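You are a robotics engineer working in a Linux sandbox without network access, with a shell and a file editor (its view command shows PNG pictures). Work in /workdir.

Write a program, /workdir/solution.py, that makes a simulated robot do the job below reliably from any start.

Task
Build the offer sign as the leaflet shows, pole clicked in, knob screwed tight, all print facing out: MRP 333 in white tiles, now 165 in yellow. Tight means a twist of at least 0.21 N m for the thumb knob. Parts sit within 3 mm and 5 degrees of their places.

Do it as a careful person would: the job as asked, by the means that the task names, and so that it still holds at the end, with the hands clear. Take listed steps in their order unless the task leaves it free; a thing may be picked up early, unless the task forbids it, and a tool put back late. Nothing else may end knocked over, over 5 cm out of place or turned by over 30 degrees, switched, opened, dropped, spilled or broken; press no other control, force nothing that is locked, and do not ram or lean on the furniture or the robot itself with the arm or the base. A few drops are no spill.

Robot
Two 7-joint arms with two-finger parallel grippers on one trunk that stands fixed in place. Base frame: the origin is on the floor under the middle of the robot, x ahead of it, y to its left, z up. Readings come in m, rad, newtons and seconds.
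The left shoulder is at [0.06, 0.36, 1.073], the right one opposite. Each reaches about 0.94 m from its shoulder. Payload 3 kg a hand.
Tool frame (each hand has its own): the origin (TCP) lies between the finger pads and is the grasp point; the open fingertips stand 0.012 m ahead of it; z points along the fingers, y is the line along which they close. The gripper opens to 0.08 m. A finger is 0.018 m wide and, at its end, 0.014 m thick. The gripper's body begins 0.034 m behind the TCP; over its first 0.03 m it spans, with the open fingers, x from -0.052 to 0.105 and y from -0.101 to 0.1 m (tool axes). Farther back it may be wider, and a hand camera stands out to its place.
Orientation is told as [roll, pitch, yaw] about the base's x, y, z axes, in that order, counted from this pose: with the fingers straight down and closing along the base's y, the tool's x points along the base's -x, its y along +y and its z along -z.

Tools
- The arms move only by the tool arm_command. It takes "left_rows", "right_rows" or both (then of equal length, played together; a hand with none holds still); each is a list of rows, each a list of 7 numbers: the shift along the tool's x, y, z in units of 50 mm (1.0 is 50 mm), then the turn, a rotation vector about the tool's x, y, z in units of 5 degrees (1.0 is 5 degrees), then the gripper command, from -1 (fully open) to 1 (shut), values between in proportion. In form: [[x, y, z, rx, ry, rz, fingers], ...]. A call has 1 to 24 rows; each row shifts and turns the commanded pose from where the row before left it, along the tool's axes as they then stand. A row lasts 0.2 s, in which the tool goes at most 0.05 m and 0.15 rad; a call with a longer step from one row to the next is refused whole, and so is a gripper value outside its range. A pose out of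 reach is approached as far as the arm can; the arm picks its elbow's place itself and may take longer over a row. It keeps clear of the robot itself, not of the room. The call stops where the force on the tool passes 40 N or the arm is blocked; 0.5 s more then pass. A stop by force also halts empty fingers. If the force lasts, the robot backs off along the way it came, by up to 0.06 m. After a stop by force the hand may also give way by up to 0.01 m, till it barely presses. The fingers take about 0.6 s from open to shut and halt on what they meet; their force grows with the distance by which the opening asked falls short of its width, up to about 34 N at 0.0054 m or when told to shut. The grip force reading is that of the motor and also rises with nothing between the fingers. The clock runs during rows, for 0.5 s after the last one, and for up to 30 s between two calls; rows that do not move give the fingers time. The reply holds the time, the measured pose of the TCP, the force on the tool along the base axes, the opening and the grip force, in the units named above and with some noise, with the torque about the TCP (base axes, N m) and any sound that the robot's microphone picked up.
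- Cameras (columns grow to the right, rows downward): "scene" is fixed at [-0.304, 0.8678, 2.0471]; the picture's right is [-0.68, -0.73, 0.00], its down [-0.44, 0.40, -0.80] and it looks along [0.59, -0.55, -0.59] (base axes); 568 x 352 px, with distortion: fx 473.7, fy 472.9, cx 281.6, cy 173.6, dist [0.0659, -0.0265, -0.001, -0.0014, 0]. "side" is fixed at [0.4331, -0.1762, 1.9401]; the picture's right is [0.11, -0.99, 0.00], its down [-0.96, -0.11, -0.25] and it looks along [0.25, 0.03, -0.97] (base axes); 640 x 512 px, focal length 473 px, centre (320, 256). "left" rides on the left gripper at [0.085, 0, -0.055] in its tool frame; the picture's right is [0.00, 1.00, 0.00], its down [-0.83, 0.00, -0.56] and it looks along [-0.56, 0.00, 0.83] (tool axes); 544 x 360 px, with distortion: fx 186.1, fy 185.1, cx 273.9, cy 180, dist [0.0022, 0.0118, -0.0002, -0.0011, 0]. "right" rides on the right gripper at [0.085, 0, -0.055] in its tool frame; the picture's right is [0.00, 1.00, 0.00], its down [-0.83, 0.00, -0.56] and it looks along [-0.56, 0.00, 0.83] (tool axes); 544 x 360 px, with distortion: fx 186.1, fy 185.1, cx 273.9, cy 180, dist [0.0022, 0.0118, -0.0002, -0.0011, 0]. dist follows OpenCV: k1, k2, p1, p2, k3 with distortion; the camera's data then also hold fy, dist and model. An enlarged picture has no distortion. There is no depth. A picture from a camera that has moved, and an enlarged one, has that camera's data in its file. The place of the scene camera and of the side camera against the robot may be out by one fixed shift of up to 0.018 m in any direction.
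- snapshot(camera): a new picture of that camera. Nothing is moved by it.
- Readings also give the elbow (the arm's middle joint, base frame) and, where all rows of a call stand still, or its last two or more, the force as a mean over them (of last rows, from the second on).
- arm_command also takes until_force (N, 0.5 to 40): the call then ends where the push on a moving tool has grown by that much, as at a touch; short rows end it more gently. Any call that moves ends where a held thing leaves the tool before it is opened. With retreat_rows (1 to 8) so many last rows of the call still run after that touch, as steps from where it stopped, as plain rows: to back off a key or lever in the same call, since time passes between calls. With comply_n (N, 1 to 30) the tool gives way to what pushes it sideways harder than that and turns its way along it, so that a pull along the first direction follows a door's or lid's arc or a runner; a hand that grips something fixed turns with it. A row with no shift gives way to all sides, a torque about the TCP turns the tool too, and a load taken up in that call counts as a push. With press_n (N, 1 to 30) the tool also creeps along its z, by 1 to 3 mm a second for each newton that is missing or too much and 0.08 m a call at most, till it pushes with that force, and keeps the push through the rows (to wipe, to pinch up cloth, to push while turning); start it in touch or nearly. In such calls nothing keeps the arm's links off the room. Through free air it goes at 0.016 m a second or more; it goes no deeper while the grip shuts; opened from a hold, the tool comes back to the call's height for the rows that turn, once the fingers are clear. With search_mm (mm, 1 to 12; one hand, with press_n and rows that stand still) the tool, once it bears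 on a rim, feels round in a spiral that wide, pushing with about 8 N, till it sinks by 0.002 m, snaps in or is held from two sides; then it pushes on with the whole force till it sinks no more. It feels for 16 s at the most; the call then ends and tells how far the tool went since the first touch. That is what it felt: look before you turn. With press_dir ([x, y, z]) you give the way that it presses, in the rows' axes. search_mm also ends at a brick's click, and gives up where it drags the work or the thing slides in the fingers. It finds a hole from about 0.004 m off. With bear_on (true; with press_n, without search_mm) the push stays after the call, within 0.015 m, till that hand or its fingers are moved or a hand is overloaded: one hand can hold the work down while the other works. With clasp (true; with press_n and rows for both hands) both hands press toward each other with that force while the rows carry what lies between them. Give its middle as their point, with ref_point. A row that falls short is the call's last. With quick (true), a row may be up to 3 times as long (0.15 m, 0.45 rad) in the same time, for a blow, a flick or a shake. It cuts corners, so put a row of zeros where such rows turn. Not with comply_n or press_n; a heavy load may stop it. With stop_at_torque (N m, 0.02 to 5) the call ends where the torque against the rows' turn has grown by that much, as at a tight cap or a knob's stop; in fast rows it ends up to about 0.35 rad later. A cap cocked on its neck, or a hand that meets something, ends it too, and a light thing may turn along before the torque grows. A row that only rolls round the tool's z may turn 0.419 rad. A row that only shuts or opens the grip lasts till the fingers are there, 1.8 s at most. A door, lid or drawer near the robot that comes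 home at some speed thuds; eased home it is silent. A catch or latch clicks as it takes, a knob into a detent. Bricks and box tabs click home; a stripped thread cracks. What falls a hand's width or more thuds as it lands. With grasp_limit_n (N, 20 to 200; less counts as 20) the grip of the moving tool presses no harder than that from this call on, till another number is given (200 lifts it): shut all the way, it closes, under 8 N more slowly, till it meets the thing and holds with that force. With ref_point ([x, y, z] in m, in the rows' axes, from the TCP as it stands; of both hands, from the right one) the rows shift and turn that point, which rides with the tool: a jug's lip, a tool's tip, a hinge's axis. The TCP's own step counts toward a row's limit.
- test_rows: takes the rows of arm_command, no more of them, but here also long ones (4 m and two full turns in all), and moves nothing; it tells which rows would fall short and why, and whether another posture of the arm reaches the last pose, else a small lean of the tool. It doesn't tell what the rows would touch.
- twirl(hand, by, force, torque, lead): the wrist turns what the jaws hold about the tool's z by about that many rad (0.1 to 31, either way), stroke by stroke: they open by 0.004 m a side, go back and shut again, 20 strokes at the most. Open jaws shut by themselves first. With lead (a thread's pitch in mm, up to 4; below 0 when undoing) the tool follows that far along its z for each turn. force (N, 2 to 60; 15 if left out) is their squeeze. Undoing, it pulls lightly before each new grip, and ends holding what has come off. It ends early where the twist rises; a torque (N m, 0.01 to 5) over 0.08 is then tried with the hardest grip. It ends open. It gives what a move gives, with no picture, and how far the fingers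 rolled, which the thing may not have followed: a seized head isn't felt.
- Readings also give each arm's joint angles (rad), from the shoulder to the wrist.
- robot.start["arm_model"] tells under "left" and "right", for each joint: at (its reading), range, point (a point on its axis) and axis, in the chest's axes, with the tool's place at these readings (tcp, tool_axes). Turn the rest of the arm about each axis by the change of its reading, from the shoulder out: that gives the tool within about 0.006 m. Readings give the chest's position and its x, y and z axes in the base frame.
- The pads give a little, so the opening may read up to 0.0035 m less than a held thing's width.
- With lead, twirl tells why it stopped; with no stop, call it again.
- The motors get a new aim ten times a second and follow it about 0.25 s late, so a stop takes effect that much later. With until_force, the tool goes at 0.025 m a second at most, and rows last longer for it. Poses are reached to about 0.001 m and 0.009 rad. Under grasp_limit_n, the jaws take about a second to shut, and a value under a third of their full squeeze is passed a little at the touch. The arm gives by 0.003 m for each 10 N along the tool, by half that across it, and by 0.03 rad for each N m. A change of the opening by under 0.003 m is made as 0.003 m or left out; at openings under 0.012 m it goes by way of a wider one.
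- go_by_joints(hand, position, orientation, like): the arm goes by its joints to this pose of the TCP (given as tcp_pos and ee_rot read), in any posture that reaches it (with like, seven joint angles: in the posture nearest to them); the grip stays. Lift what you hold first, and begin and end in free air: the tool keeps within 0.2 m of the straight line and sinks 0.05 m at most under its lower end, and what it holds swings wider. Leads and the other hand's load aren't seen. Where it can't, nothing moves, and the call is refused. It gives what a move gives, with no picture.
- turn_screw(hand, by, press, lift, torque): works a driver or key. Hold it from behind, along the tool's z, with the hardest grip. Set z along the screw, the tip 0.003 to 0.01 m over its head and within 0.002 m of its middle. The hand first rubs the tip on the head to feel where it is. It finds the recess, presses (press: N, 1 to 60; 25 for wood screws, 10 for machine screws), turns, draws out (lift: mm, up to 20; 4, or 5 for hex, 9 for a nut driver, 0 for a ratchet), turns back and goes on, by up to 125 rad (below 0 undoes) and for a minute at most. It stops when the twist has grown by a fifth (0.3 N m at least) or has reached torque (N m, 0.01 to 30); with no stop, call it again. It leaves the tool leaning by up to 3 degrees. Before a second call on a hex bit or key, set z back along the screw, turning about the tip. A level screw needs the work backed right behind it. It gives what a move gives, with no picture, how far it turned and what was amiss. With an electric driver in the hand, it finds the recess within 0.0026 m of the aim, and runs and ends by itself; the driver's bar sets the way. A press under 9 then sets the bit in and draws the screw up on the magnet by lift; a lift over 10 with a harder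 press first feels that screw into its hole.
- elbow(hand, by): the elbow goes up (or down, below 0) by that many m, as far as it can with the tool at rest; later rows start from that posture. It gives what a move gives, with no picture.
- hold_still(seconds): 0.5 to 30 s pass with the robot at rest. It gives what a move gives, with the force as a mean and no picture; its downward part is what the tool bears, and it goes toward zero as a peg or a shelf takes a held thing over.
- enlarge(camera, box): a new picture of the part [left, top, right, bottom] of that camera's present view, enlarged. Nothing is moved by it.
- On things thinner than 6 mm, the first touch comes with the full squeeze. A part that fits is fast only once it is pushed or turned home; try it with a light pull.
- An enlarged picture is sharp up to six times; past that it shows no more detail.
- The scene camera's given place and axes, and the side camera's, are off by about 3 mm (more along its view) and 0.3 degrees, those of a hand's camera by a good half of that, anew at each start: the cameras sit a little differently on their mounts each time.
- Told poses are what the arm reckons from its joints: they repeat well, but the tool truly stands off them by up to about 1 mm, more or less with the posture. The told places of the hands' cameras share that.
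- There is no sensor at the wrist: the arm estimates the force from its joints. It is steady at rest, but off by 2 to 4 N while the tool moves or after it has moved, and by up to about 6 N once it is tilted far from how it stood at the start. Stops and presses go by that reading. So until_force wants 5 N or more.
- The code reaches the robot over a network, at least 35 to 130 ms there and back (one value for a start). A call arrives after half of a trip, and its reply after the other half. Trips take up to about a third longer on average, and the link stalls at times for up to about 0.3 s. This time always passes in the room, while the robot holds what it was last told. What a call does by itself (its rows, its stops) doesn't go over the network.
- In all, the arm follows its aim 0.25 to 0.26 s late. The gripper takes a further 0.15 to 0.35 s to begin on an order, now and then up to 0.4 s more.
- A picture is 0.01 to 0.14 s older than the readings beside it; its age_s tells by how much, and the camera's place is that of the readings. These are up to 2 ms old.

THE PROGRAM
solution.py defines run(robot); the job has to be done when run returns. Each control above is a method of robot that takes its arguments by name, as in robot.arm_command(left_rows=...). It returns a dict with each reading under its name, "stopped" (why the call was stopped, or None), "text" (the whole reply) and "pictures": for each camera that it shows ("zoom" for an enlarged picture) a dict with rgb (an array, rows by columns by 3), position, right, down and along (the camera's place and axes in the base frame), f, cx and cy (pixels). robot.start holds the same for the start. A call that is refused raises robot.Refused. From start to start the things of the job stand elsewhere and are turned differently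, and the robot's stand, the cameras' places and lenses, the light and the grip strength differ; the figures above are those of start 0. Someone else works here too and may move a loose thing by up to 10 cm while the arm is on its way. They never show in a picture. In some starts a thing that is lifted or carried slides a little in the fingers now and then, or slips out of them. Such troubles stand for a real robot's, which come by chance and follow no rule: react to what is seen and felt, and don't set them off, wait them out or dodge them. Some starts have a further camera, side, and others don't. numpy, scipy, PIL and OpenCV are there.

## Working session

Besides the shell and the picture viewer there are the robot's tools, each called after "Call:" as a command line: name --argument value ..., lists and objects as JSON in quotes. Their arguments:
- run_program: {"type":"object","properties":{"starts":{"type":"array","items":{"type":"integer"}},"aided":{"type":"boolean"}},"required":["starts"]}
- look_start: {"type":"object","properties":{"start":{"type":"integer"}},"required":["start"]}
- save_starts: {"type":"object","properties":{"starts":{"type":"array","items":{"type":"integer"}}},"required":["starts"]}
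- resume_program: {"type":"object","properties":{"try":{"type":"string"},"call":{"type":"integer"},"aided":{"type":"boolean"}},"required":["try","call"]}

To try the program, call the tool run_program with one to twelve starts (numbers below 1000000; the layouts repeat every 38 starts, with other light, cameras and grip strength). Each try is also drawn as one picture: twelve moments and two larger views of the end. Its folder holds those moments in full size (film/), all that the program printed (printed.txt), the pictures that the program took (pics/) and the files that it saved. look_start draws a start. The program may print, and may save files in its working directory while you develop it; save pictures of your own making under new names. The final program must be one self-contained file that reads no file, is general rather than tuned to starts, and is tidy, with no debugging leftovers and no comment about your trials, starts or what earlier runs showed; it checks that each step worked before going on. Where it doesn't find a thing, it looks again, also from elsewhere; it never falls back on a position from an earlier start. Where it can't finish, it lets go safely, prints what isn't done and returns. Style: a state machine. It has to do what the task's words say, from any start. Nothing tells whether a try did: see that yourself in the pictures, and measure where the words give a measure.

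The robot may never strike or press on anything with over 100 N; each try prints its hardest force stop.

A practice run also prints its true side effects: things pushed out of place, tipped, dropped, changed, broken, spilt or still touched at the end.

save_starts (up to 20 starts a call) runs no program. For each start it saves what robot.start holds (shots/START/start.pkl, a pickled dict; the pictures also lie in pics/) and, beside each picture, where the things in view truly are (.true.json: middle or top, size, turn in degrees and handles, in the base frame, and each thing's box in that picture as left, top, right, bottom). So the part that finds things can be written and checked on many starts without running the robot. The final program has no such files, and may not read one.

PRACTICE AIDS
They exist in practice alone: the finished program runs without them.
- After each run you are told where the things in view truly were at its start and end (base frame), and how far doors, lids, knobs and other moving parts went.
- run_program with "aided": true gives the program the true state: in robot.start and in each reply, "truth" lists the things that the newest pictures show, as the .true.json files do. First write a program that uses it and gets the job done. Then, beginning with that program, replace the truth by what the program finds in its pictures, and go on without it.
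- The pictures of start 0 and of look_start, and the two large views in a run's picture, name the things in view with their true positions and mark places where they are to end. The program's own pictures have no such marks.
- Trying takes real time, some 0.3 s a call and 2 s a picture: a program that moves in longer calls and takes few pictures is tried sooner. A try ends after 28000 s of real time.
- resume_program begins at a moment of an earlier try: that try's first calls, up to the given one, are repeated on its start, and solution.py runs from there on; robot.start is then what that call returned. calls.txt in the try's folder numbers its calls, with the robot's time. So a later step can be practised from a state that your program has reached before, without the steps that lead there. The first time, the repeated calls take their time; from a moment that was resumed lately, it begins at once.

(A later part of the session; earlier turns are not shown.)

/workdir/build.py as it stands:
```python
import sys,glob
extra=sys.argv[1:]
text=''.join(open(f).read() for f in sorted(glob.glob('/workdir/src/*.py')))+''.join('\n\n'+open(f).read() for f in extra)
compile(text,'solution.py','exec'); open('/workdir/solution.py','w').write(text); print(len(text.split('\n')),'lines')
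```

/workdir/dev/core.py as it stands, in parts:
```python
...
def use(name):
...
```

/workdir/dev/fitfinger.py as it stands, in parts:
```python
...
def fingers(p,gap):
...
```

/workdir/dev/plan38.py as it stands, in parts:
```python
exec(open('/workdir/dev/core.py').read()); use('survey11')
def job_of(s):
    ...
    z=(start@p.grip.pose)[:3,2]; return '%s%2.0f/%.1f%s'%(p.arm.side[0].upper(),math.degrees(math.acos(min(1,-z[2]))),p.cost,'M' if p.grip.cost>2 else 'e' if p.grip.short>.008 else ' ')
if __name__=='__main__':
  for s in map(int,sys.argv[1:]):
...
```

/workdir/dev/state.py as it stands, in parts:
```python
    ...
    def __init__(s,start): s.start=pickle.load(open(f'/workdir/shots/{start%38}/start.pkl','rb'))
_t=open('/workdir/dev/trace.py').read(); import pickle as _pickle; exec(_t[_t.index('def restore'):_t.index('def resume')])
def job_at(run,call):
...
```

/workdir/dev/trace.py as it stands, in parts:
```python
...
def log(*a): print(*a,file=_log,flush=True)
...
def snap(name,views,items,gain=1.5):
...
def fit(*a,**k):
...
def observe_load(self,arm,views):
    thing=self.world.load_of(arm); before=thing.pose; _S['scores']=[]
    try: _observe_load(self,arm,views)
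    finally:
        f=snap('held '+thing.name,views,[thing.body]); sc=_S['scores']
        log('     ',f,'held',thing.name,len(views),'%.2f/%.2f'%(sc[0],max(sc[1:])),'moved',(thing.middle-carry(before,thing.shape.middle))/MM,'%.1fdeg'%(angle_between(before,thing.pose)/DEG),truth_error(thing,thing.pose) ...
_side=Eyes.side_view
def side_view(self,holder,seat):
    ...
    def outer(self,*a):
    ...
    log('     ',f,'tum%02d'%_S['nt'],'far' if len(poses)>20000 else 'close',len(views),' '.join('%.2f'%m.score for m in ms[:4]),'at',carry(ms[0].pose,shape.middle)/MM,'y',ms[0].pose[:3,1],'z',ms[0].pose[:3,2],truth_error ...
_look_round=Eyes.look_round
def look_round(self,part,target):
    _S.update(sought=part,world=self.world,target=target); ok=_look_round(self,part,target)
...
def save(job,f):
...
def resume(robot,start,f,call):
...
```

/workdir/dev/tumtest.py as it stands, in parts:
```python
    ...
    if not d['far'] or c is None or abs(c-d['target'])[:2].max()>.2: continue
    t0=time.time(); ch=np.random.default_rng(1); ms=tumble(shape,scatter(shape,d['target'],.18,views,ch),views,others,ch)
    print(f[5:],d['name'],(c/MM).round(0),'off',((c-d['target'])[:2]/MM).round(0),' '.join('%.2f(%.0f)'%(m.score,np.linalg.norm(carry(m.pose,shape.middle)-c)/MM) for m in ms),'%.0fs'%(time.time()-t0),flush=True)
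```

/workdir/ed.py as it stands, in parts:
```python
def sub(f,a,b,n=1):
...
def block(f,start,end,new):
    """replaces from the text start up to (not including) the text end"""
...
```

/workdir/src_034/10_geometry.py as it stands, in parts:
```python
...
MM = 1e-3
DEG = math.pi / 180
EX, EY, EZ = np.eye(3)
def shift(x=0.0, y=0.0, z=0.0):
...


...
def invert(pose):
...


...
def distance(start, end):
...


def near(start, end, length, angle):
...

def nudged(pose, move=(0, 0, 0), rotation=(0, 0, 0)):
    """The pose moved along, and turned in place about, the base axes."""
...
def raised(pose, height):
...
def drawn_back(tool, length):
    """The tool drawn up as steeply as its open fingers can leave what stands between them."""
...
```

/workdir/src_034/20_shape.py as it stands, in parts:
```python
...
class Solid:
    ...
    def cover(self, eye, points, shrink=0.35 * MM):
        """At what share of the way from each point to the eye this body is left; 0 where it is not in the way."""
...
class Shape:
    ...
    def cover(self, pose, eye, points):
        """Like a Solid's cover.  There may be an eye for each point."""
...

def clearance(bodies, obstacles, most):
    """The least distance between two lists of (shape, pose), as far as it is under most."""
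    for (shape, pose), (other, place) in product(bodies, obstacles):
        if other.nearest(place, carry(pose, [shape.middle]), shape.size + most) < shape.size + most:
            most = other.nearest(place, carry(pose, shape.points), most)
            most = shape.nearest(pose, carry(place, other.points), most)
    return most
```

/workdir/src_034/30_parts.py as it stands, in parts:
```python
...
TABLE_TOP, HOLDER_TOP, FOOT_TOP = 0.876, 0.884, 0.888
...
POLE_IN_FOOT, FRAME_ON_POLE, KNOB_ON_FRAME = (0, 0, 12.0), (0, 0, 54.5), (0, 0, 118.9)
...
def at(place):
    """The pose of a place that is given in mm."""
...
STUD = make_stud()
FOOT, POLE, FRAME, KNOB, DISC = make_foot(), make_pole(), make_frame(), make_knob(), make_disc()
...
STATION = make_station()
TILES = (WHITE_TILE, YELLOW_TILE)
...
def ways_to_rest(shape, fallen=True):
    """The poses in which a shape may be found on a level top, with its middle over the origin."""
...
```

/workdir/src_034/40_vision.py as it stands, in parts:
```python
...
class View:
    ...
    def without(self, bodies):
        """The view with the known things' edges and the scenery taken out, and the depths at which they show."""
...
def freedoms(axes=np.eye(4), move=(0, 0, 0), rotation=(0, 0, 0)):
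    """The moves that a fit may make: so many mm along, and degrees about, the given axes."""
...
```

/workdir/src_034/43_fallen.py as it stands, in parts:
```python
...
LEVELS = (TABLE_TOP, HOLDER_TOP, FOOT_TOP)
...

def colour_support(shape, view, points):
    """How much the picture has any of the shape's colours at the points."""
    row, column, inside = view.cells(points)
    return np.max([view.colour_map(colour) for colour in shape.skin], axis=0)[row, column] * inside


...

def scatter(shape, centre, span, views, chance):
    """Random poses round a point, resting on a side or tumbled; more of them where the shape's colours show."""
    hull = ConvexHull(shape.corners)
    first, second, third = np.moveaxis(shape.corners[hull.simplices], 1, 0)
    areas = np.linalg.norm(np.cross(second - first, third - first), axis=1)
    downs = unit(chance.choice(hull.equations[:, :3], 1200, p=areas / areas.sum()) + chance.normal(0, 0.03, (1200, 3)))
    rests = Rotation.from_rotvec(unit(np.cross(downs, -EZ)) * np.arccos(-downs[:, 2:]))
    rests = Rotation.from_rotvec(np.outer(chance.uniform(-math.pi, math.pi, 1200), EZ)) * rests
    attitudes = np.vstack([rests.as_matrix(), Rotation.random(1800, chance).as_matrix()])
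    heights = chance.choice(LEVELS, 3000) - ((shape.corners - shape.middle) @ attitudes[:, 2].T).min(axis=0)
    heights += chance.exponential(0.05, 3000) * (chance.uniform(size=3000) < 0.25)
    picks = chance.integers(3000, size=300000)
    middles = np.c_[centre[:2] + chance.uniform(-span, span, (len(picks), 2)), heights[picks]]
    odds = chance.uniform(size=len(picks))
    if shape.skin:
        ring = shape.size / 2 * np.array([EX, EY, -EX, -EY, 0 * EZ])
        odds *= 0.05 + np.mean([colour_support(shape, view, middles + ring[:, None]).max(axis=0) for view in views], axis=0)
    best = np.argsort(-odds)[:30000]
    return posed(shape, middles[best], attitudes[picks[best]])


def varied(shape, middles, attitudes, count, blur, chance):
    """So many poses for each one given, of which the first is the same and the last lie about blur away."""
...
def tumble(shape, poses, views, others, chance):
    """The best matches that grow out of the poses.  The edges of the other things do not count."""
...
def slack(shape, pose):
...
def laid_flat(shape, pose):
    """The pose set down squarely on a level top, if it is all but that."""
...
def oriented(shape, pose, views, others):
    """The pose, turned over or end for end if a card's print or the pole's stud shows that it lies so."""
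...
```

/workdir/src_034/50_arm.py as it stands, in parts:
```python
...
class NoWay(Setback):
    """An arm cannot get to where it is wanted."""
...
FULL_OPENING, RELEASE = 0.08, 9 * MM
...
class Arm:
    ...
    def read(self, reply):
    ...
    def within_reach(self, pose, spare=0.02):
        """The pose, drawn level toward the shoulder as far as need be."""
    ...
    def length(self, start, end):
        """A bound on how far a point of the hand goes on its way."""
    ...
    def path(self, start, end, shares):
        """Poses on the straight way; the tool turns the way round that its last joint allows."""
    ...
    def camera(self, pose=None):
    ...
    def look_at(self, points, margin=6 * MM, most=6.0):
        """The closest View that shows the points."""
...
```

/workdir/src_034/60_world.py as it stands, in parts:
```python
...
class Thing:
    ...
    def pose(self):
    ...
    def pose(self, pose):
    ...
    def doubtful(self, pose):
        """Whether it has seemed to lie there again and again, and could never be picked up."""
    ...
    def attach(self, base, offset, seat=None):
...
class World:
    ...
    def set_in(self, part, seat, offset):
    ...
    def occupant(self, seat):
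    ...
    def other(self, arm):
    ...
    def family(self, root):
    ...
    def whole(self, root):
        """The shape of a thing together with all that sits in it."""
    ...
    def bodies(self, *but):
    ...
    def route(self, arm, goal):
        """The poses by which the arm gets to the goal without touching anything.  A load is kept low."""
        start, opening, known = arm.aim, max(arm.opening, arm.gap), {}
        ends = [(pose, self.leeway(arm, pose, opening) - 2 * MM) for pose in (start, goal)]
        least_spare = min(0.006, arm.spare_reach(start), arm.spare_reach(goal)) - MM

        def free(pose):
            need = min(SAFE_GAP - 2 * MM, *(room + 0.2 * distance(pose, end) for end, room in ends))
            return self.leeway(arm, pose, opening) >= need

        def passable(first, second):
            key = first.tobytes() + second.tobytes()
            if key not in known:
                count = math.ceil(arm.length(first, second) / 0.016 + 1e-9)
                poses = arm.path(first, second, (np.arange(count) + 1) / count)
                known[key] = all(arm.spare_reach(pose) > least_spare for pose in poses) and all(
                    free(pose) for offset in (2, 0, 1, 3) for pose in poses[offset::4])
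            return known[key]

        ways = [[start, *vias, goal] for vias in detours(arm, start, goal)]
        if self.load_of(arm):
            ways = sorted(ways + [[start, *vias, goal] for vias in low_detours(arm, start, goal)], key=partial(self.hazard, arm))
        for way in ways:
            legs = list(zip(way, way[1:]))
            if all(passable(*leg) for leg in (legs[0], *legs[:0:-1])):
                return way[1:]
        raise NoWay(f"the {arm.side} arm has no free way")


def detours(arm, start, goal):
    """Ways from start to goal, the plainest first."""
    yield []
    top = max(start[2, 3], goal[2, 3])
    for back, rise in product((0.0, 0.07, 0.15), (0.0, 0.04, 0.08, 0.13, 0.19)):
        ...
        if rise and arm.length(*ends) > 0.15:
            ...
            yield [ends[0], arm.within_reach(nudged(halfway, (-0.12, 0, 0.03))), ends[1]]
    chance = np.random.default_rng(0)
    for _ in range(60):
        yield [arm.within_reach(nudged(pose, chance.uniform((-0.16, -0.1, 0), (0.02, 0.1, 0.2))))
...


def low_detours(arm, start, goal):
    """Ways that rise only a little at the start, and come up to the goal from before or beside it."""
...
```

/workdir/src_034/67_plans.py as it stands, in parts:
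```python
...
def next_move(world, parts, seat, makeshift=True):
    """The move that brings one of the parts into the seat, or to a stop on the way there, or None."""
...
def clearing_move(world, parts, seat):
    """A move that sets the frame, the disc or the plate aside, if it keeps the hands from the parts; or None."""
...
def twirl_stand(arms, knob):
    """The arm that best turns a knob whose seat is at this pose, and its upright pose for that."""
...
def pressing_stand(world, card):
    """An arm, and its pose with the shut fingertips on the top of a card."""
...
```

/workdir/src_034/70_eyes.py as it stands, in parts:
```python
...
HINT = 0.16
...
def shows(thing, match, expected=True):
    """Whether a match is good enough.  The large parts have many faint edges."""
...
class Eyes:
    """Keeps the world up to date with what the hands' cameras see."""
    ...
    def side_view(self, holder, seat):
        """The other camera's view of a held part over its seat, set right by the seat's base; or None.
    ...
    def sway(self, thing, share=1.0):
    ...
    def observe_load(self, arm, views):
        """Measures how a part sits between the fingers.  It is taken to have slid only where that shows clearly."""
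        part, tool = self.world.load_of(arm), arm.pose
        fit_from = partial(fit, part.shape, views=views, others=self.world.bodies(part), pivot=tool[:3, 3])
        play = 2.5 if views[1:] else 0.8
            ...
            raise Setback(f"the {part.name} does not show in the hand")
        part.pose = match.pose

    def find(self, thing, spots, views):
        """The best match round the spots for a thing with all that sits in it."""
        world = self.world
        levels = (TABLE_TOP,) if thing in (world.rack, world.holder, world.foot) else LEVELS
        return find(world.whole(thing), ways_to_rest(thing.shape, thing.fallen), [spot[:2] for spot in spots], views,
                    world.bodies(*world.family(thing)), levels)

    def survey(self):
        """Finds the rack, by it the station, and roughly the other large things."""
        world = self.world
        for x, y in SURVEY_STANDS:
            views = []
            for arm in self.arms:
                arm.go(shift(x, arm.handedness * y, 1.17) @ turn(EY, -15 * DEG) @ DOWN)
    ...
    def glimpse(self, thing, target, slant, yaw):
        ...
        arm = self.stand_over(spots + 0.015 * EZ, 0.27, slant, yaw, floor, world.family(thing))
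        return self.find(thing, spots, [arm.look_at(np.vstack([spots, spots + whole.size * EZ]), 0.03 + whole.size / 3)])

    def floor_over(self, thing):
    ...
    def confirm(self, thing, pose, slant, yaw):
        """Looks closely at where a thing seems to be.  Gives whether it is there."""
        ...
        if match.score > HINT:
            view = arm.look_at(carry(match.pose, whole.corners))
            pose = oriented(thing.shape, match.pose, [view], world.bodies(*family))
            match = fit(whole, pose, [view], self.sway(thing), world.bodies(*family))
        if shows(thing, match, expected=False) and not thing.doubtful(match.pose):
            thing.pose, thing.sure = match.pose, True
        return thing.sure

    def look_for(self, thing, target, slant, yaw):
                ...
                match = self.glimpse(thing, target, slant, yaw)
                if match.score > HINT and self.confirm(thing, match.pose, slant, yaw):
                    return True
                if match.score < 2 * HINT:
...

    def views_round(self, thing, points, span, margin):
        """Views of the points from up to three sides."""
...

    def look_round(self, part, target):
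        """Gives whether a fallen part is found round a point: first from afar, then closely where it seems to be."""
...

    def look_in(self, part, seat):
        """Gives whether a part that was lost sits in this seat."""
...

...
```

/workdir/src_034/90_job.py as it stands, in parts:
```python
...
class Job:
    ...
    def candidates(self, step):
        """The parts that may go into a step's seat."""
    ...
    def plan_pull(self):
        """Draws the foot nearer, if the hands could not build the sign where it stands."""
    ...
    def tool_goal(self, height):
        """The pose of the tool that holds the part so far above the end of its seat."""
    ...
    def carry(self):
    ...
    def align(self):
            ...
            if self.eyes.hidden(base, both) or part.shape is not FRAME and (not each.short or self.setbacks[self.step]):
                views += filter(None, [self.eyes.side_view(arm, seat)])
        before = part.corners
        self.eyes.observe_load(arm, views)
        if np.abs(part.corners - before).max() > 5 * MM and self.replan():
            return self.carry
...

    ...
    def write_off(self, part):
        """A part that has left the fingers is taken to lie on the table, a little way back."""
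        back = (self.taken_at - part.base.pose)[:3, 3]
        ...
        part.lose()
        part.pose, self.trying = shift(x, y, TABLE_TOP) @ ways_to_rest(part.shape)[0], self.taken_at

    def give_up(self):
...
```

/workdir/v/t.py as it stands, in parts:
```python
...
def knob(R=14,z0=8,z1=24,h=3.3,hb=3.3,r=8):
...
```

```bash
cd /workdir; tail -n +22 runs/034_start94/log.txt | head -42 | cut -c1-190; echo ======; grep -v -E "find |tum[0-9]+ (far|close)|look_round False|arm_command" runs/034_start87/log.txt | head -70 | tail -52 | cut -c1-190
```

```text
      look_for frame True 0.53  err [ 0.7 -0.5  0.2] h0 tilt0
#33 69s/252s read_tiles 
       ['3', '8', '3', '2', '3', '5', '7', '1', '8', '6']
#37 79s/261s plan_pull 
      o013 find knob 0.41 [712.1 -265.7 884.0] h9.0 t0.0  err [ 0.1 -0.7  0. ] h-79 tilt0 3s
      o014 find knob 0.63 [712.3 -265.4 884.0] h6.0 t0.0  err [ 0.3 -0.4  0. ] h-82 tilt0 3s
      look_for knob True 0.65  err [ 0.3 -0.5 -0.2] h-82 tilt0
#43 89s/279s approach right pole  lean 20 cost 1.27 -> foot
      o015 fit pole 0.81 moved [ 0.1 -0.7  0.2] 0.4deg  err [ 0.9 -0.9  1. ] h0 tilt0 
      o016 fit pole 0.73 moved [-0.2  0.1  0.1] 0.1deg  err [ 0.7 -0.8  1.1] h0 tilt0 
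#49 99s/287s grasp 
      gap 16.1
#57 107s/296s carry 
#59 112s/306s align 
      o017 fit foot 0.55 moved [ 1.1 -0.1  0.1] 0.1deg  err [ 1.9 -0.1 -0.5] h0 tilt0 
      o018 side 0.56 bias [0.6 0.3 1.6] span 290 slant 68 yaw -65
      o019 held pole 2 0.64/0.65 moved [-0.9  0.3  1.6] 0.5deg  err [2.2 0.7 2. ] h-0 tilt0
#69 123s/325s insert 
   SETBACK the pole did not go in height 3.6
#70 127s/333s recover 
      replan False foot cost 0.77
#76 134s/345s carry 
#78 140s/354s align 
      o020 fit foot 0.56 moved [0. 0. 0.] 0.0deg  err [ 2.  -0.1 -0.5] h0 tilt0 
      o021 side 0.53 bias [0.6 0.4 1.7] span 289 slant 68 yaw -65
      o022 held pole 2 0.66/0.66 moved [-1.3  0.9 -0.9] 1.3deg  err [2.4 0.2 0.5] h-1 tilt1
#86 149s/370s insert 
      height 2.8 [ 0.  -0.8  8.8]
#87 153s/377s click 
       right arm_command #88 ['heard: snap'] [-5.2, -5.9, 28.3] 0.0161
      press 30 {} [-1.  -0.7 -1.1] ["right joints allow a turn about the tool's z of: [4.712, -1.571]", 'heard: snap']
#90 157s/384s release 
#93 161s/387s verify 
      o023 fit foot 0.47 moved [ 0.5 -0.2  0.2] 0.1deg  err [ 2.5 -0.2 -0.3] h0 tilt0 
      o024 fit pole 0.68 moved [-1.4 -0.1 -0.7] 0.3deg  err [ 0.7 -0.4 -1.7] h-91 tilt0 
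      misfit 1.4 -0.7 0.3
#94 161s/388s approach left frame  lean 10 cost 1.74 -> pole
      o025 fit frame 0.60 moved [-0.3  1.3  0.5] 0.1deg  err [0.4 0.8 0.7] h0 tilt0 
      o026 fit frame 0.61 moved [-0.  -0.5  0.2] 0.1deg  err [0.4 0.3 0.9] h0 tilt0 
#103 179s/405s grasp 
       left arm_command #109 ['stopped in row 3 (left hand): touch; the commanded pose now '] [-0.1, -0.7, 2.0] 0.0461
   SETBACK the fingers met something over the frame 
======
      gap 24.8
#58 115s/287s drag [-8.  0.  0.]
#61 119s/293s search foot
      look_for foot True 0.60  err [ 0.4 -0.4 -0.3] h-0 tilt0
#66 127s/307s plan_pull 
#66 127s/308s approach right pole  lean 10 cost 1.12 -> foot
      o019 fit pole 0.61 moved [-0.4  0.8 -0.2] 0.5deg  err [-0.3 -0.1  0.7] h0 tilt0 
      o020 fit pole 0.59 moved [ 1.2 -0.5 -0.1] 0.3deg  err [ 1.  -0.6  0.6] h-0 tilt0 
#71 135s/315s grasp 
      gap 16.0
#79 144s/324s carry 
#82 152s/337s align 
      o021 fit foot 0.59 moved [-0.  -1.8  0.2] 0.0deg  err [ 0.4 -2.2 -0.1] h-0 tilt0 
      o022 side 0.53 bias [-0.8 -1.2  1.2] span 290 slant 68 yaw -30
      o023 held pole 2 0.54/0.55 moved [-0.2 -3.   0.2] 0.7deg  err [ 0.2 -3.   0.3] h0 tilt0
#92 163s/357s insert 
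      height 1.7 [-0.3  1.4  8.8]
#93 167s/363s click 
      press 30 {} [-0.3  0.1 -1.3] ["right joints allow a turn about the tool's z of: [3.491, -2.618]", 'heard: snap']
#96 171s/371s release 
#98 174s/374s verify 
      o024 fit foot 0.52 moved [ 0.2 -0.  -0. ] 0.1deg  err [ 0.6 -2.2 -0.1] h-0 tilt0 
      o025 fit pole 0.64 moved [-0.3  0.5 -0.2] 0.6deg  err [ 0.1 -1.4 -0.9] h-89 tilt0 
      misfit 0.6 -0.2 0.6
#99 174s/374s approach right frame  lean 5 cost 2.47 -> pole
      o026 fit frame 0.46 moved [-0.9 -1.5 -2.9] 0.7deg  err [-0.9 -1.5 -3.1] h-0 tilt3 
      o027 fit frame 0.48 moved [ 0.4 -0.1  1.6] 1.0deg  err [-0.5 -1.5 -1.6] h-1 tilt3 
#107 189s/388s grasp 
      gap 37.2
#115 198s/397s carry 
#118 205s/411s align 
      o028 fit pole 0.62 moved [-0.7  0.7  0.1] 0.2deg  err [-0.3 -1.2 -0.7] h-89 tilt0 
      o029 held frame 1 0.43/0.46 moved [0.6 1.5 0.2] 0.9deg  err [ 0.8  0.6 -0.7] h-1 tilt1
#126 213s/428s insert 
      height -1.1 [6.6 7.3 5.6]
#128 220s/442s release 
#131 224s/447s verify 
      o030 fit pole 0.38 moved [-0.1  0.9  0. ] 0.1deg  err [-0.4 -0.4 -0.7] h-89 tilt0 
      o031 fit frame 0.42 moved [ 0.5 -1.  -1.4] 1.3deg  err [ 0.5 -1.7 -0.6] h0 tilt1 
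      misfit 1.1 -1.4 1.3
#132 224s/449s approach right knob  lean 0 cost 1.05 -> frame
      o032 fit knob 0.59 moved [-0.3  0.1  0.1] 0.0deg  err [-0.2  0.2 -0.2] h65 tilt0 
      o033 fit knob 0.53 moved [0.4 0.  0. ] 0.0deg  err [ 0.2  0.2 -0.2] h65 tilt0 
#139 234s/457s grasp 
      gap 26.8
#147 243s/466s carry 
#150 249s/476s align 
      o034 fit frame 0.44 moved [ 1.4  0.  -1.1] 1.1deg  err [ 0.7 -1.5 -0.4] h0 tilt1 
      o035 side 0.53 bias [ 0.4 -0.3  0.5] span 276 slant 84 yaw -21
      o036 held knob 2 0.51/0.54 moved [ 0.3  0.8 -0.5] 0.4deg  err [ 0.   0.7 -1.1] h65 tilt0
#159 259s/494s insert 
      height 7.3 [-0.4  2.5  0.2]
```

```bash
cd /workdir && grep -v -E "find |tum[0-9]+ (far|close)|look_round False" runs/034_start87/log.txt | sed -n '72,120p' | cut -c1-190; echo =====; tail -n +63 runs/034_start94/log.txt | head -8 | cut -c1-200; ls runs/034_start87/o03[4-9]* runs/034_start87/o04[0-3]*
```

```text
      height 7.3 [-0.4  2.5  0.2]
#160 261s/497s release 
#162 264s/500s tighten 
      o037 fit frame 0.41 moved [ 0.3 -0.  -0.4] 0.4deg  err [ 1.  -0.5 -0.8] h0 tilt1 
      o038 fit knob 0.11 moved [-1.1  0.3  3.8] 0.0deg  err [14.4 32.1 12.9] h-156 tilt134 FAILED
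   SETBACK the knob is not where it was 
#167 271s/507s recover 
#169 274s/509s search foot
      look_for foot False 0.32  err [ 1.  -0.7 -0.6] h-1 tilt0
      look_for foot False 0.33  err [ 0.9 -0.5 -0.2] h-1 tilt0
      look_for foot False 0.27  err [ 1.2 -1.4 -0.8] h-1 tilt0
      look_for foot False 0.29  err [ 1.8 -0.2 -0.4] h-1 tilt0
      look_for foot False 0.33  err [ 0.9 -0.7 -0.4] h-1 tilt0
      look_for foot False 0.33  err [ 0.7 -0.9 -0.4] h-1 tilt0
      look_for foot False 0.33  err [ 0.7 -0.9 -0.4] h-1 tilt0
      look_for foot False 0.33  err [ 0.7 -0.9 -0.4] h-1 tilt0
      look_for foot False 0.33  err [ 1.  -0.6 -0.2] h-1 tilt0
      look_for foot False 0.33  err [ 1.  -0.6 -0.2] h-1 tilt0
      look_for foot False 0.33  err [ 1.  -0.6 -0.2] h-1 tilt0
      look_for foot False 0.33  err [ 1.  -0.6 -0.2] h-1 tilt0
      look_for foot False 0.26  err [ 1.2 -1.6 -0.8] h-1 tilt0
      look_for foot True 0.36  err [ 0.3 -0.3 -0.8] h-1 tilt0
#247 488s/812s tighten 
      o064 fit frame 0.39 moved [ 0.2 -0.7 -1. ] 0.8deg  err [ 0.7 -0.2 -0.9] h0 tilt1 
      o065 fit knob 0.12 moved [-1.2  0.4  4.2] 0.0deg  err [14.1 32.4 13.1] h-156 tilt134 FAILED
   SETBACK the knob is not where it was 
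#251 500s/821s recover 
#253 503s/823s search knob
      o066 fit knob 0.13 moved [-3.  -0.3  6.3] 1.1deg  err [12.5 31.7 12.8] h-156 tilt134 FAILED
      look_for knob False 0.39  err [ -48.5  203.8 -168.2] h-53 tilt134
      look_for knob False 0.29  err [  62.7 -106.1 -168.3] h126 tilt134
      look_for knob False 0.26  err [-108.1 -106.6 -164.3] h-43 tilt134
      look_for knob False 0.29  err [ -71.6  217.3 -164.3] h32 tilt134
      look_for knob False 0.33  err [  38.8  131.7 -164.2] h-148 tilt134
      look_for knob False 0.28  err [ -65.   -89.2 -168.3] h125 tilt134
      look_for knob False 0.39  err [ -90.3  194.5 -164.1] h-151 tilt134
      look_for knob True 0.61  err [ -16.6  205.6 -168.1] h30 tilt134
   SETBACK no hand can bring the knob to its place 
#417 1057s/1545s recover 
#419 1083s/1559s search knob
      look_for knob False 0.44  err [ -17.6  321.9 -168.3] h29 tilt134
      look_for knob False 0.25  err [  61.6 -106.8 -168.3] h127 tilt134
      look_for knob False 0.29  err [ -91.8  468.8 -164.2] h115 tilt134
      look_for knob False 0.29  err [ -91.8  468.8 -164.2] h115 tilt134
      look_for knob False 0.40  err [ -65.8  197.1 -168.3] h-61 tilt134
      look_for knob False 0.28  err [ -94.5  196.9 -164.3] h-166 tilt134
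      look_for knob True 0.57  err [ -16.6  324.9 -164.2] h18 tilt134
   SETBACK no hand can bring the knob to its place 
#643 1779s/2449s recover 
=====
   SETBACK the fingers met something over the frame 
#110 186s/412s recover 
#114 190s/415s search frame
      o027 fit frame 0.07 moved [-0.8  1.7  5.5] 2.1deg  err [-155.1   19.1   72. ] h161 tilt0 FAILED
      o028 fit frame 0.07 moved [-1.  -0.1 -4.6] 1.4deg  err [-123.9 -397.     4.2] h167 tilt0 FAILED
      o029 find frame 0.48 [807.8 66.2 876.0] h-166.7 t0.0  err [0.7 1.2 0.5] h0 tilt0 5s
      o030 find frame 0.52 [807.3 65.8 876.0] h-166.7 t0.0  err [0.2 0.9 0.5] h0 tilt0 3s
      look_for frame True 0.56  err [0.3 0.9 0.8] h0 tilt0
runs/034_start87/o034_frame.jpg
runs/034_start87/o035_side_frame.jpg
runs/034_start87/o036_held_knob.jpg
runs/034_start87/o037_frame.jpg
runs/034_start87/o038_knob.jpg
runs/034_start87/o039_find_foot.jpg
runs/034_start87/o040_find_foot.jpg
runs/034_start87/o041_find_foot.jpg
runs/034_start87/o042_find_foot.jpg
runs/034_start87/o043_find_foot.jpg
```

```bash
cd /workdir && python3 - <<'EOF'
from PIL import Image
d='runs/034_start87/'
a=Image.open(d+'o036_held_knob.jpg'); b=Image.open(d+'o037_frame.jpg'); im=Image.new('RGB',(1088,716)); im.paste(a,(0,0)); im.paste(b,(0,358)); im.save('v/a.png')
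EOF
sed -n '150,163p' runs/034_start87/calls.txt | cut -c1-220; tail -n +71 runs/034_start94/log.txt | head -5 | cut -c1-200;  sed -n '103,114p' runs/034_start94/calls.txt | cut -c1-200
```

```text
150 248.8 s arm_command
151 249.0 s enlarge
152 249.1 s enlarge
153 254.2 s arm_command
154 254.3 s enlarge
155 255.9 s arm_command
156 256.7 s arm_command
157 257.6 s arm_command
158 258.4 s arm_command
159 259.3 s arm_command
160 260.9 s arm_command
161 262.6 s arm_command
162 264.1 s arm_command
163 268.8 s arm_command
#126 214s/449s approach left frame  lean 10 cost 2.32 -> pole
      o031 fit frame 0.59 moved [ 1.7 -0.   0.6] 0.1deg  err [2.  0.8 1.4] h0 tilt0 
      o032 fit frame 0.55 moved [-0.1  0.2 -0.2] 0.0deg  err [1.9 1.  1.3] h0 tilt0 
#132 226s/459s grasp 
      gap 23.5
103 179.2 s enlarge
104 180.1 s arm_command
105 180.8 s arm_command
106 181.6 s arm_command
107 182.4 s arm_command
108 183.1 s arm_command
109 184.5 s arm_command
110 185.5 s arm_command
111 186.6 s hold_still
112 187.7 s arm_command
113 188.9 s arm_command
114 189.9 s hold_still
```

View /workdir/v/a.png

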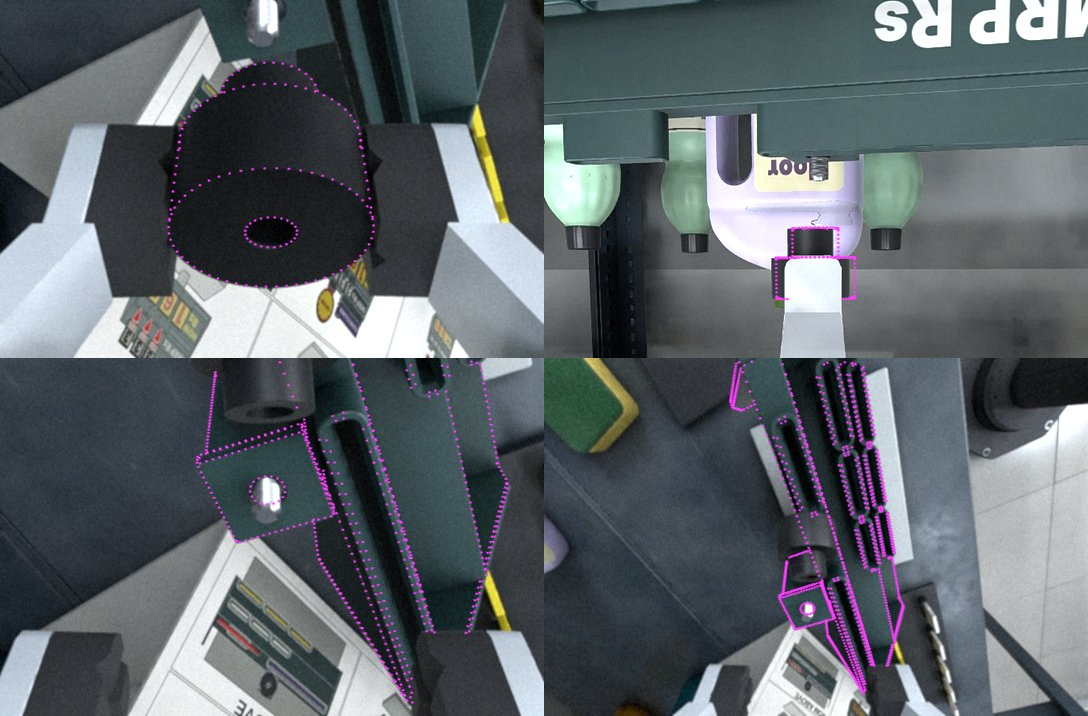

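```bash
cd /workdir && cat > dev/routes38.py <<'EOF'
exec(open('/workdir/dev/core.py').read()); use('plan38')
def put(arm,pose,opening): arm.pose=arm.aim=pose; arm.gap=arm.opening=opening
def leg(w,arm,goal,name,out):
    t0=time.time(); o=w.other(arm)
    if distance(o.pose,o.rest)>.02:
        try: w.route(o,o.rest)
        except NoWay: out.append('PARK!')
        put(o,o.rest,o.gap)
    try: way=w.route(arm,goal); s='%d'%len(way)
    except NoWay: s='NOWAY'
    if s=='NOWAY' or time.time()-t0>4: out.append('%s:%s(%.0fs)'%(name,s,time.time()-t0))
    put(arm,goal,arm.gap)
def play(j,m,out):
    w=j.world; arm,part,each=m.arm,m.part,m.grip; tool=part.pose@each.pose; j.move=m
    leg(w,arm,arm.within_reach(drawn_back(tool,.06),.01),'to '+part.name,out)
    put(arm,raised(tool,part.lift),each.width); arm.opening=0; part.attach(arm,invert(each.pose))
    leg(w,arm,arm.within_reach(j.tool_goal(m.seat.entry+.015),.003),'carry '+part.name,out)
    put(arm,arm.within_reach(raised(j.tool_goal(each.short),.028),.003),each.width+RELEASE); w.set_in(part,m.seat,m.offset)
if __name__=='__main__':
  for s in map(int,sys.argv[1:]):
    t0=time.time(); j=job_of(s); w=j.world; j.knob_sought=True; j.plan_pull(); w.foot.pose=nudged(w.foot.pose,j.pull); out=[]
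    for a in j.arms: put(a,a.rest,.08)
    for st in j.steps:
        while not w.occupant(st.seat):
            m=next_move(w,j.candidates(st),st.seat) or clearing_move(w,j.candidates(st),st.seat); play(j,m,out)
        if st.seat.shape is KNOB:
            arm,stand=twirl_stand(j.arms,w.knob.pose); leg(w,arm,arm.within_reach(raised(stand,.03),.006),'twirl',out)
        if st.seat.shape in TILES:
            arm,stand=pressing_stand(w,w.occupant(st.seat)); leg(w,arm,arm.within_reach(raised(stand,.028),.003),'press',out)
    print(s,' '.join(out),'%.0fs'%(time.time()-t0),flush=True)
EOF
(python3 dev/routes38.py $(seq 0 18) > /tmp/p1.txt 2>&1 & python3 dev/routes38.py $(seq 19 37) > /tmp/p2.txt 2>&1; wait); cat /tmp/p1.txt /tmp/p2.txt | grep -E ":|!|Err"; grep -E "look_for knob True|look_round True|FISH|gap |SETBACK|stopped" runs/034_start87/log.txt | tail -32 | cut -c1-170
```

```text
5 carry knob:NOWAY(1s) 23s
18 carry frame:NOWAY(1s) 11s
      look_for knob True 0.58  err [ 0.1  0.2 -0.3] h65 tilt0
      gap 24.8
      gap 16.0
      gap 37.2
      gap 26.8
       right arm_command #160 ['stopped in row 4 (right hand): touch; the commanded pose now'] [-0.4, 2.5, 0.2] 0.0268
   SETBACK the knob is not where it was 
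   SETBACK the knob is not where it was 
      look_for knob True 0.61  err [ -16.6  205.6 -168.1] h30 tilt134
   SETBACK no hand can bring the knob to its place 
      look_for knob True 0.57  err [ -16.6  324.9 -164.2] h18 tilt134
   SETBACK no hand can bring the knob to its place 
      look_for knob True 0.71  err [ -72.   200.6 -164.1] h-55 tilt134
   SETBACK the knob is not where it was 
      look_for knob True 0.69  err [ -67.5  201.1 -168.2] h-55 tilt134
   SETBACK the knob is not where it was 
      look_for knob True 0.50  err [ -94.9  198.5 -168.2] h-61 tilt134
   SETBACK the knob is not where it was 
      look_for knob True 0.54  err [  -0.5  194.8 -164.3] h-61 tilt134
   SETBACK no hand can bring the knob to its place 
      look_for knob True 0.53  err [ -88.   209.  -168.2] h-150 tilt134
   SETBACK the knob is not where it was 
      look_for knob True 0.64  err [ -63.5  201.3 -164.2] h-55 tilt134
   SETBACK no hand can bring the knob to its place 
      look_for knob True 0.52  err [ -89.6  211.1 -164.1] h-150 tilt134
   SETBACK the fingers did not close on the knob 
      look_for knob True 0.53  err [ -90.5 -115.1 -168.3] h-143 tilt133
   SETBACK the fingers did not close on the knob 
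      look_for knob True 0.59  err [ 0.4 -1.  -0.3] h-176 tilt180
   SETBACK no hand can bring the knob to its place 
```

```bash
cd /workdir && cat > /tmp/e3.py <<'EOF'
from ed import *
sub('src/60_world.py','''                return way[1:]
        raise NoWay(f"the {arm.side} arm has no free way")
''','''                return way[1:]
        return explored_way(arm, start, goal, passable)
''')
block('src/60_world.py','''    chance = np.random.default_rng(0)
    for _ in range(60):''','def low_detours','''

''')
open('/workdir/src/60_world.py','a').write('''

def explored_way(arm, start, goal, passable):
    """Grows random branches from both ends until two of them meet, and then leaves out what it can."""
    chance, trees = np.random.default_rng(0), ([[start]], [[goal]])
    for side in (0, 1) * 250:
        branch, other = (tree[chance.integers(len(tree))] for tree in (trees[side], trees[1 - side]))
        step = chance.uniform(0.02, 0.12)
        pose = arm.path(branch[-1], other[-1], [chance.uniform(-step, 4 * step) * chance.integers(2)])[0]
        pose = arm.within_reach(nudged(pose, chance.normal((-0.2, 0, 0.3), 0.6) * step), 0.008)
        if passable(branch[-1], pose):
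            trees[side].append(branch + [pose])
            other = min(trees[1 - side], key=lambda each: arm.length(each[-1], pose))
            if passable(pose, other[-1]):
                way = (branch + [pose] + other[::-1])[::1 - 2 * side]
                for via in way[1:-1]:
                    index = next(index for index, each in enumerate(way) if each is via)
                    if passable(way[index - 1], way[index + 1]):
                        del way[index]
                return way[1:]
    raise NoWay(f"the {arm.side} arm has no free way")
''')
EOF
python3 /tmp/e3.py; sed -i 's/if s==.NOWAY. or time.time()-t0>4/if s=="NOWAY" or time.time()-t0>2/' dev/routes38.py; python3 dev/routes38.py 5 18
```

```text
5  20s
18 carry frame:4(8s) 14s
```

```bash
cd /workdir && cat > /tmp/e4.py <<'EOF'
from ed import *
# relief
sub('src/20_shape.py','''def clearance(bodies, obstacles, most):''','''def relief(bodies, spots):
    """The height of the table, or of what stands on it, at each of the spots."""
    feet = np.c_[spots, np.full(len(spots), TABLE_TOP)]
    return TABLE_TOP + 0.25 * np.max([shape.cover(pose, feet + 0.25 * EZ, feet) * (shape is not STATION)
                                      for shape, pose in bodies], axis=0)


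def clearance(bodies, obstacles, most):''')
s=open('src/20_shape.py').read(); i=s.index('def relief'); k=s.index('def clearance'); r=s[i:k]; open('src/20_shape.py','w').write(s[:i]+s[k:])
sub('src/43_fallen.py','def colour_support(',r+'def colour_support(')
block('src/43_fallen.py','    heights = chance.choice(LEVELS, 3000)','    odds = chance','''    heights = chance.exponential(0.04, 3000) * (chance.uniform(size=3000) < 0.2)
    heights -= ((shape.corners - shape.middle) @ attitudes[:, 2].T).min(axis=0)
    spots = centre[:2] + chance.uniform(-span, span, (20000, 2))
    spots = np.c_[spots, np.where(chance.uniform(size=20000) < 0.5, chance.choice(LEVELS, 20000), relief(others, spots))]
    picks = chance.integers(3000, size=300000)
    middles = chance.choice(spots, len(picks)) + np.outer(heights[picks], EZ)
''')
sub('src/43_fallen.py','def scatter(shape, centre, span, views, chance):','def scatter(shape, centre, span, views, others, chance):')
sub('dev/tumtest.py',".18,views,ch)",".18,views,others,ch)")
block('src/70_eyes.py','    def look_round(','    def look_in(','''    def examine(self, part, pose, *_):
        """Looks closely and from several sides at where a fallen part seems to be.  Gives whether it is there."""
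        shape, others = part.shape, self.world.bodies(part)
        views = self.views_round(part, carry(pose, shape.corners), 0.13 + 0.7 * shape.size, 0.025)
        poses = varied(shape, carry(pose, [shape.middle]), pose[None, :3, :3], 12000, 15 * MM, self.chance)
        for pose, score in tumble(shape, poses, views, others, self.chance)[:1] if views else ():
            match = fit(shape, pose, views, slack(shape, pose) / 2, others)
            if score > 2 * HINT and shows(part, match, expected=False) and not part.doubtful(match.pose):
                part.pose, part.sure = laid_flat(shape, match.pose), True
        return part.sure

    def look_round(self, part, target):
        """Gives whether a fallen part is found round a point: first from afar, then closely where it seems to be."""
        shape, others, tried = part.shape, self.world.bodies(part), []
        area = [(target[0] + x, target[1] + y, HOLDER_TOP + 0.015) for x, y in product((-0.1, 0, 0.1), repeat=2)]
        views = self.views_round(part, np.array([target, *area]), 0.3, 0.06 + shape.size / 3)
        if views:
            for pose, score in tumble(shape, scatter(shape, target, 0.18, views, others, self.chance), views, others, self.chance):
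                middle = carry(pose, shape.middle)
                fresh = all(np.linalg.norm(middle - each) > 0.03 for each in tried) and not part.doubtful(pose)
                if fresh and score > 1.3 * HINT and len(tried) < 3:
                    tried.append(middle)
                    if self.examine(part, pose):
                        return True
        return False

''')
sub('src/70_eyes.py','''                if match.score > HINT and self.confirm(thing, match.pose, slant, yaw):
''','''                if match.score > HINT and (
                        self.examine(thing, match.pose) if thing.fallen else self.confirm(thing, match.pose, slant, yaw)):
''')
sub('src/70_eyes.py','def examine(self, part, pose, *_):','def examine(self, part, pose):')
sub('src/70_eyes.py','''            view = arm.look_at(carry(match.pose, whole.corners))
            pose = oriented(thing.shape, match.pose, [view], world.bodies(*family))
            match = fit(whole, pose, [view], self.sway(thing), world.bodies(*family))
        if shows(thing, match, expected=False) and not thing.doubtful(match.pose):
            thing.pose, thing.sure = match.pose, True
''','''            view = arm.look_at(carry(match.pose, whole.corners))
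            match = fit(whole, match.pose, [view], self.sway(thing), world.bodies(*family))
            if shows(thing, match, expected=bool(family[1:]) and near(match.pose, thing.pose, 6 * MM, 3 * DEG)):
                thing.pose, thing.sure = match.pose, True
''')
sub('src/70_eyes.py','''        return self.find(thing, spots, [arm.look_at(np.vstack([spots, spots + whole.size * EZ]), 0.03 + whole.size / 3)])
''','''        view = arm.look_at(np.vstack([spots, spots + whole.size * EZ]), 0.03 + whole.size / 3)
        return self.find(thing, spots, [view.without(world.bodies(thing)) if thing.fallen else view])
''')
sub('src/70_eyes.py','''        part.pose = match.pose

    def find(''','''        part.pose = match.pose
        for view in views[1:]:
            match = fit_from(part.pose, views=[view], freedom=freedoms(view.camera, (2.5, 1.5, 0)))
            if match.score > 0.4:
                part.pose = nudged(part.pose, view.camera[:3, 0] * (view.camera[:3, 0] @ (match.pose - part.pose)[:3, 3]))

    def centre_on_stud(self, views):
        """The stud has some play in the frame's hole, so the knob's seat is taken to be where the stud shows."""
        frame = self.world.frame
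        pole = frame.pose @ invert(at(FRAME_ON_POLE))
        match = fit(STUD, pole, views, freedoms(move=(1.5, 1.5, 1)), self.world.bodies(self.world.pole))
        if match.score > 0.4:
            frame.pose = nudged(frame.pose, (match.pose - pole)[:3, 3] * (1, 1, 0))

    def find(''')
sub('src/70_eyes.py','''        """Measures how a part sits between the fingers.  It is taken to have slid only where that shows clearly."""''',
'''        """Measures how a part sits between the fingers.  It is taken to have slid only where that shows clearly.

        A view from the side has the last word on how far to its left or right the part is."""''')
sub('src/90_job.py','''                views += filter(None, [self.eyes.side_view(arm, seat)])
''','''                views += filter(None, [self.eyes.side_view(arm, seat)])
            if part.shape is KNOB:
                self.eyes.centre_on_stud([*views, both[1]])
''')
sub('src/90_job.py','''        part.pose, self.trying = shift(x, y, TABLE_TOP) @ ways_to_rest(part.shape)[0], self.taken_at
''','''        top = relief(self.world.bodies(part), list(product(x + np.arange(-0.04, 0.05, 0.01), y + np.arange(-0.04, 0.05, 0.01))))
        part.pose, self.trying = shift(x, y, top.max()) @ ways_to_rest(part.shape)[0], self.taken_at
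''')
sub('src/90_job.py','is taken to lie on the table, a little way back','is taken to lie below them, a little way back')
sub('dev/trace.py','''_side=Eyes.side_view''','''_stud=Eyes.centre_on_stud
def centre_on_stud(self,views):
    before=self.world.frame.pose; _stud(self,views); m=_S['fit']
    log('     ',snap('stud',views,[(STUD,m.pose)]),'stud %.2f'%m.score,(m.pose-before@invert(at(FRAME_ON_POLE)))[:3,3]/MM)
Eyes.centre_on_stud=centre_on_stud
_side=Eyes.side_view''')
sub('dev/trace.py',"""'%.2f/%.2f'%(sc[0],max(sc[1:])),""","""'%.2f/%.2f/%.2f'%(sc[0],max(sc[1:-1]),sc[-1]),""")
sub('dev/trace.py','''_look_round=Eyes.look_round
''','''_examine=Eyes.examine
def examine(self,part,pose):
    _S.update(sought=part,world=self.world,target=carry(pose,part.shape.middle)); return _examine(self,part,pose)
Eyes.examine=examine
_look_round=Eyes.look_round
''')
EOF
python3 /tmp/e4.py; python3 dev/names.py | grep -v "^unused"; ls runs/034_start87/state*.pkl | tail -3; python3 dev/fishtest.py 034_start87:$(ls runs/034_start87/state*.pkl | tail -1 | sed 's/.*state0*//;s/.pkl//')
```

```text
never used resume
runs/034_start87/state1754.pkl
runs/034_start87/state1776.pkl
runs/034_start87/state1959.pkl
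034_start87:1959 True
knob at [349.8 175.2  23.7] y [-1.   -0.05  0.  ] z [-0. -0. -1.]
 next None 1s
 fish None 6s
 clear None 2s
```

```bash
cd /workdir && cat > mkres.py <<'EOF'
"""python3 mkres.py RUN CALL [STEPS] [extras...]: builds solution.py to resume there and stop once STEPS steps are done"""
import sys,subprocess
run,call=sys.argv[1],int(sys.argv[2]); n=int(sys.argv[3]) if sys.argv[3:] else 11
open('/workdir/dev/_r.py','w').write(f'''
def run(robot):
    job=resume(robot,{run.split("start")[1]},'/workdir/runs/{run}/state{call:04d}.pkl',{call})
    for t in job.world.things: vars(t).setdefault('sightings',[])
    inner=job.choose
    def choose():
        return None if {n}<11 and sum(map(job.done,job.steps))>={n} else inner()
    job.choose=job.calibrate=choose; job.run()
''')
subprocess.run(['python3','build.py','dev/trace.py',*sys.argv[4:],'dev/_r.py'])
EOF
python3 mkres.py 034_start87 132 3
```

```text
2907 lines
```

Call:
resume_program --try "034_start87" --call 132 --aided true

```text
start 87: the program ran to its end; ended at 464 s after 50 calls; force stops 0; side effects: none; picture: runs/035_start87/film.png
truly, at the start (base frame, m): sign foot middle [0.717, -0.109, 0.9], turned -95.0 degrees; sign frame middle [0.849, -0.421, 0.943], turned 2.0 degrees; name plate middle [0.645, -0.305, 0.906], turned -90.0 degrees; offer disc middle [0.665, -0.415, 0.929], turned -90.0 degrees; white number three tile middle [0.652, 0.299, 0.905], turned -90.0 degrees; white number three tile middle [0.652, 0.185, 0.905], turned -90.0 degrees; white number three tile middle [0.652, 0.071, 0.905], turned -90.0 degrees; yellow number one tile middle [0.708, 0.185, 0.914], turned -90.0 degrees; yellow number six tile middle [0.708, 0.071, 0.914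], turned -90.0 degrees; yellow number five tile middle [0.708, 0.299, 0.914], turned -90.0 degrees; sign pole middle [0.8, -0.493, 0.974], turned -90.0 degrees; thumb knob middle [0.644, -0.58, 0.888], turned -152.0 degrees; white number two tile middle [0.652, 0.128, 0.905], turned -90.0 degrees; white number eight tile middle [0.652, 0.242, 0.905], turned -90.0 degrees; yellow number eight tile middle [0.708, 0.128, 0.914], turned -90.0 degrees; number tile holder middle [0.68, 0.185, 0.887], turned -90.0 degrees
truly, at the end (base frame, m): sign foot middle [0.706, -0.11, 0.9], turned -95.0 degrees; sign frame middle [0.717, -0.111, 1.003], turned -96.0 degrees; name plate middle [0.645, -0.305, 0.906], turned -90.0 degrees; offer disc middle [0.665, -0.415, 0.929], turned -90.0 degrees; white number three tile middle [0.652, 0.299, 0.905], turned -90.0 degrees; white number three tile middle [0.652, 0.185, 0.905], turned -90.0 degrees; white number three tile middle [0.652, 0.071, 0.905], turned -90.0 degrees; yellow number one tile middle [0.708, 0.185, 0.914], turned -90.0 degrees; yellow number six tile middle [0.708, 0.071, 0.914], turned -90.0 degrees; yellow number five tile middle [0.708, 0.299, 0.914], turned -90.0 degrees; sign pole middle [0.748, -0.114, 0.979], turned -6.0 degrees; thumb knob middle [0.748, -0.114, 1.073], turned -117.0 degrees; yellow number eight tile middle [0.708, 0.128, 0.914], turned -90.0 degrees; sponge middle [0.885, -0.31, 0.892]; floor cleaner cap middle [1.047, -0.247, 1.115], turned -98.0 degrees; white number two tile middle [0.652, 0.128, 0.905], turned -90.0 degrees
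truly, parts that move: spray bottle trigger turns from 0 (shut) to 20 (open) degrees: -0 at the start, -0 to -0 on the way, -0 at the end
Not done: yellow 1 in the now row; yellow 6 in the now row; yellow 5 in the now row; white 3 in the MRP row; white 3 in the MRP row; white 3 in the MRP row; name plate in the frame; disc in the frame.
```

```bash
cd /workdir && cut -c1-170 runs/035_start87/log.txt | sed -n '5,22p'; python3 -c "
from PIL import Image; import glob
im=Image.open(glob.glob('runs/035_start87/o*_stud.jpg')[0]); im.crop((0,0,1088,358)).save('v/a.png')"
```

```text
      gap 26.8
#147 242s/199s carry 
#150 248s/207s align 
      o003 fit frame 0.47 moved [ 1.4 -0.1 -1.2] 1.0deg  err [ 0.7 -1.6 -0.5] h0 tilt1 
      o004 side 0.53 bias [0.6 0.1 0.3] span 275 slant 84 yaw -21
      o005 stud 0.52 [ 0.7  0.6 -0.4]
      o006 held knob 2 0.66/0.66/0.48 moved [-0.2 -0.5 -0.3] 0.4deg  err [-0.4 -0.5 -1.1] h64 tilt0
#159 257s/220s insert 
      height 5.9 [0.5 1.4 5. ]
#160 259s/222s release 
#163 263s/226s tighten 
      o007 fit frame 0.43 moved [-0.9 -0.6 -0.3] 0.4deg  err [ 0.5 -1.6 -0.9] h0 tilt1 
      o008 fit knob 0.64 moved [ 0.6 -0.1  3.6] 0.0deg  err [-0.2 -1.3 -0.5] h4 tilt0 
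       right twirl #175 ['fingers rolled: 18.326'] [0.2, 1.5, -1.1] 0.0416
       right twirl #176 ['fingers rolled: 15.708'] [1.1, 2.4, -0.9] 0.0416
       right twirl #177 ['fingers rolled: 3.63', 'stopped: the twist at the wrist rose to the torque asked for'] [-0.6, 2.7, -0.2] 0.042
       right twirl #178 ['fingers rolled: 0.017', 'stopped: the twist at the wrist rose to the torque asked for'] [-0.4, 2.1, -1.1] 0.0416
       right twirl #179 ['fingers rolled: 0.017', 'stopped: the twist at the wrist rose to the torque asked for'] [0.7, 1.8, 0.3] 0.0416
```

View /workdir/v/a.png

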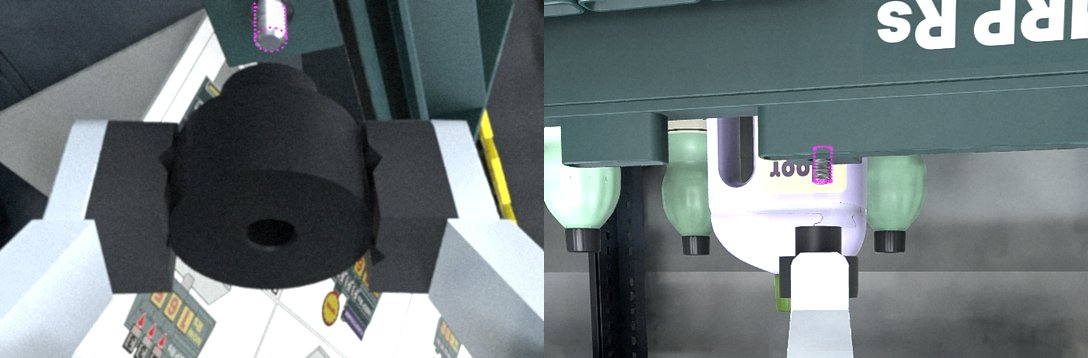

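```bash
cd /workdir && cp -r src src_036 && python3 build.py dev/trace.py dev/drops.py
```

```text
2942 lines
```

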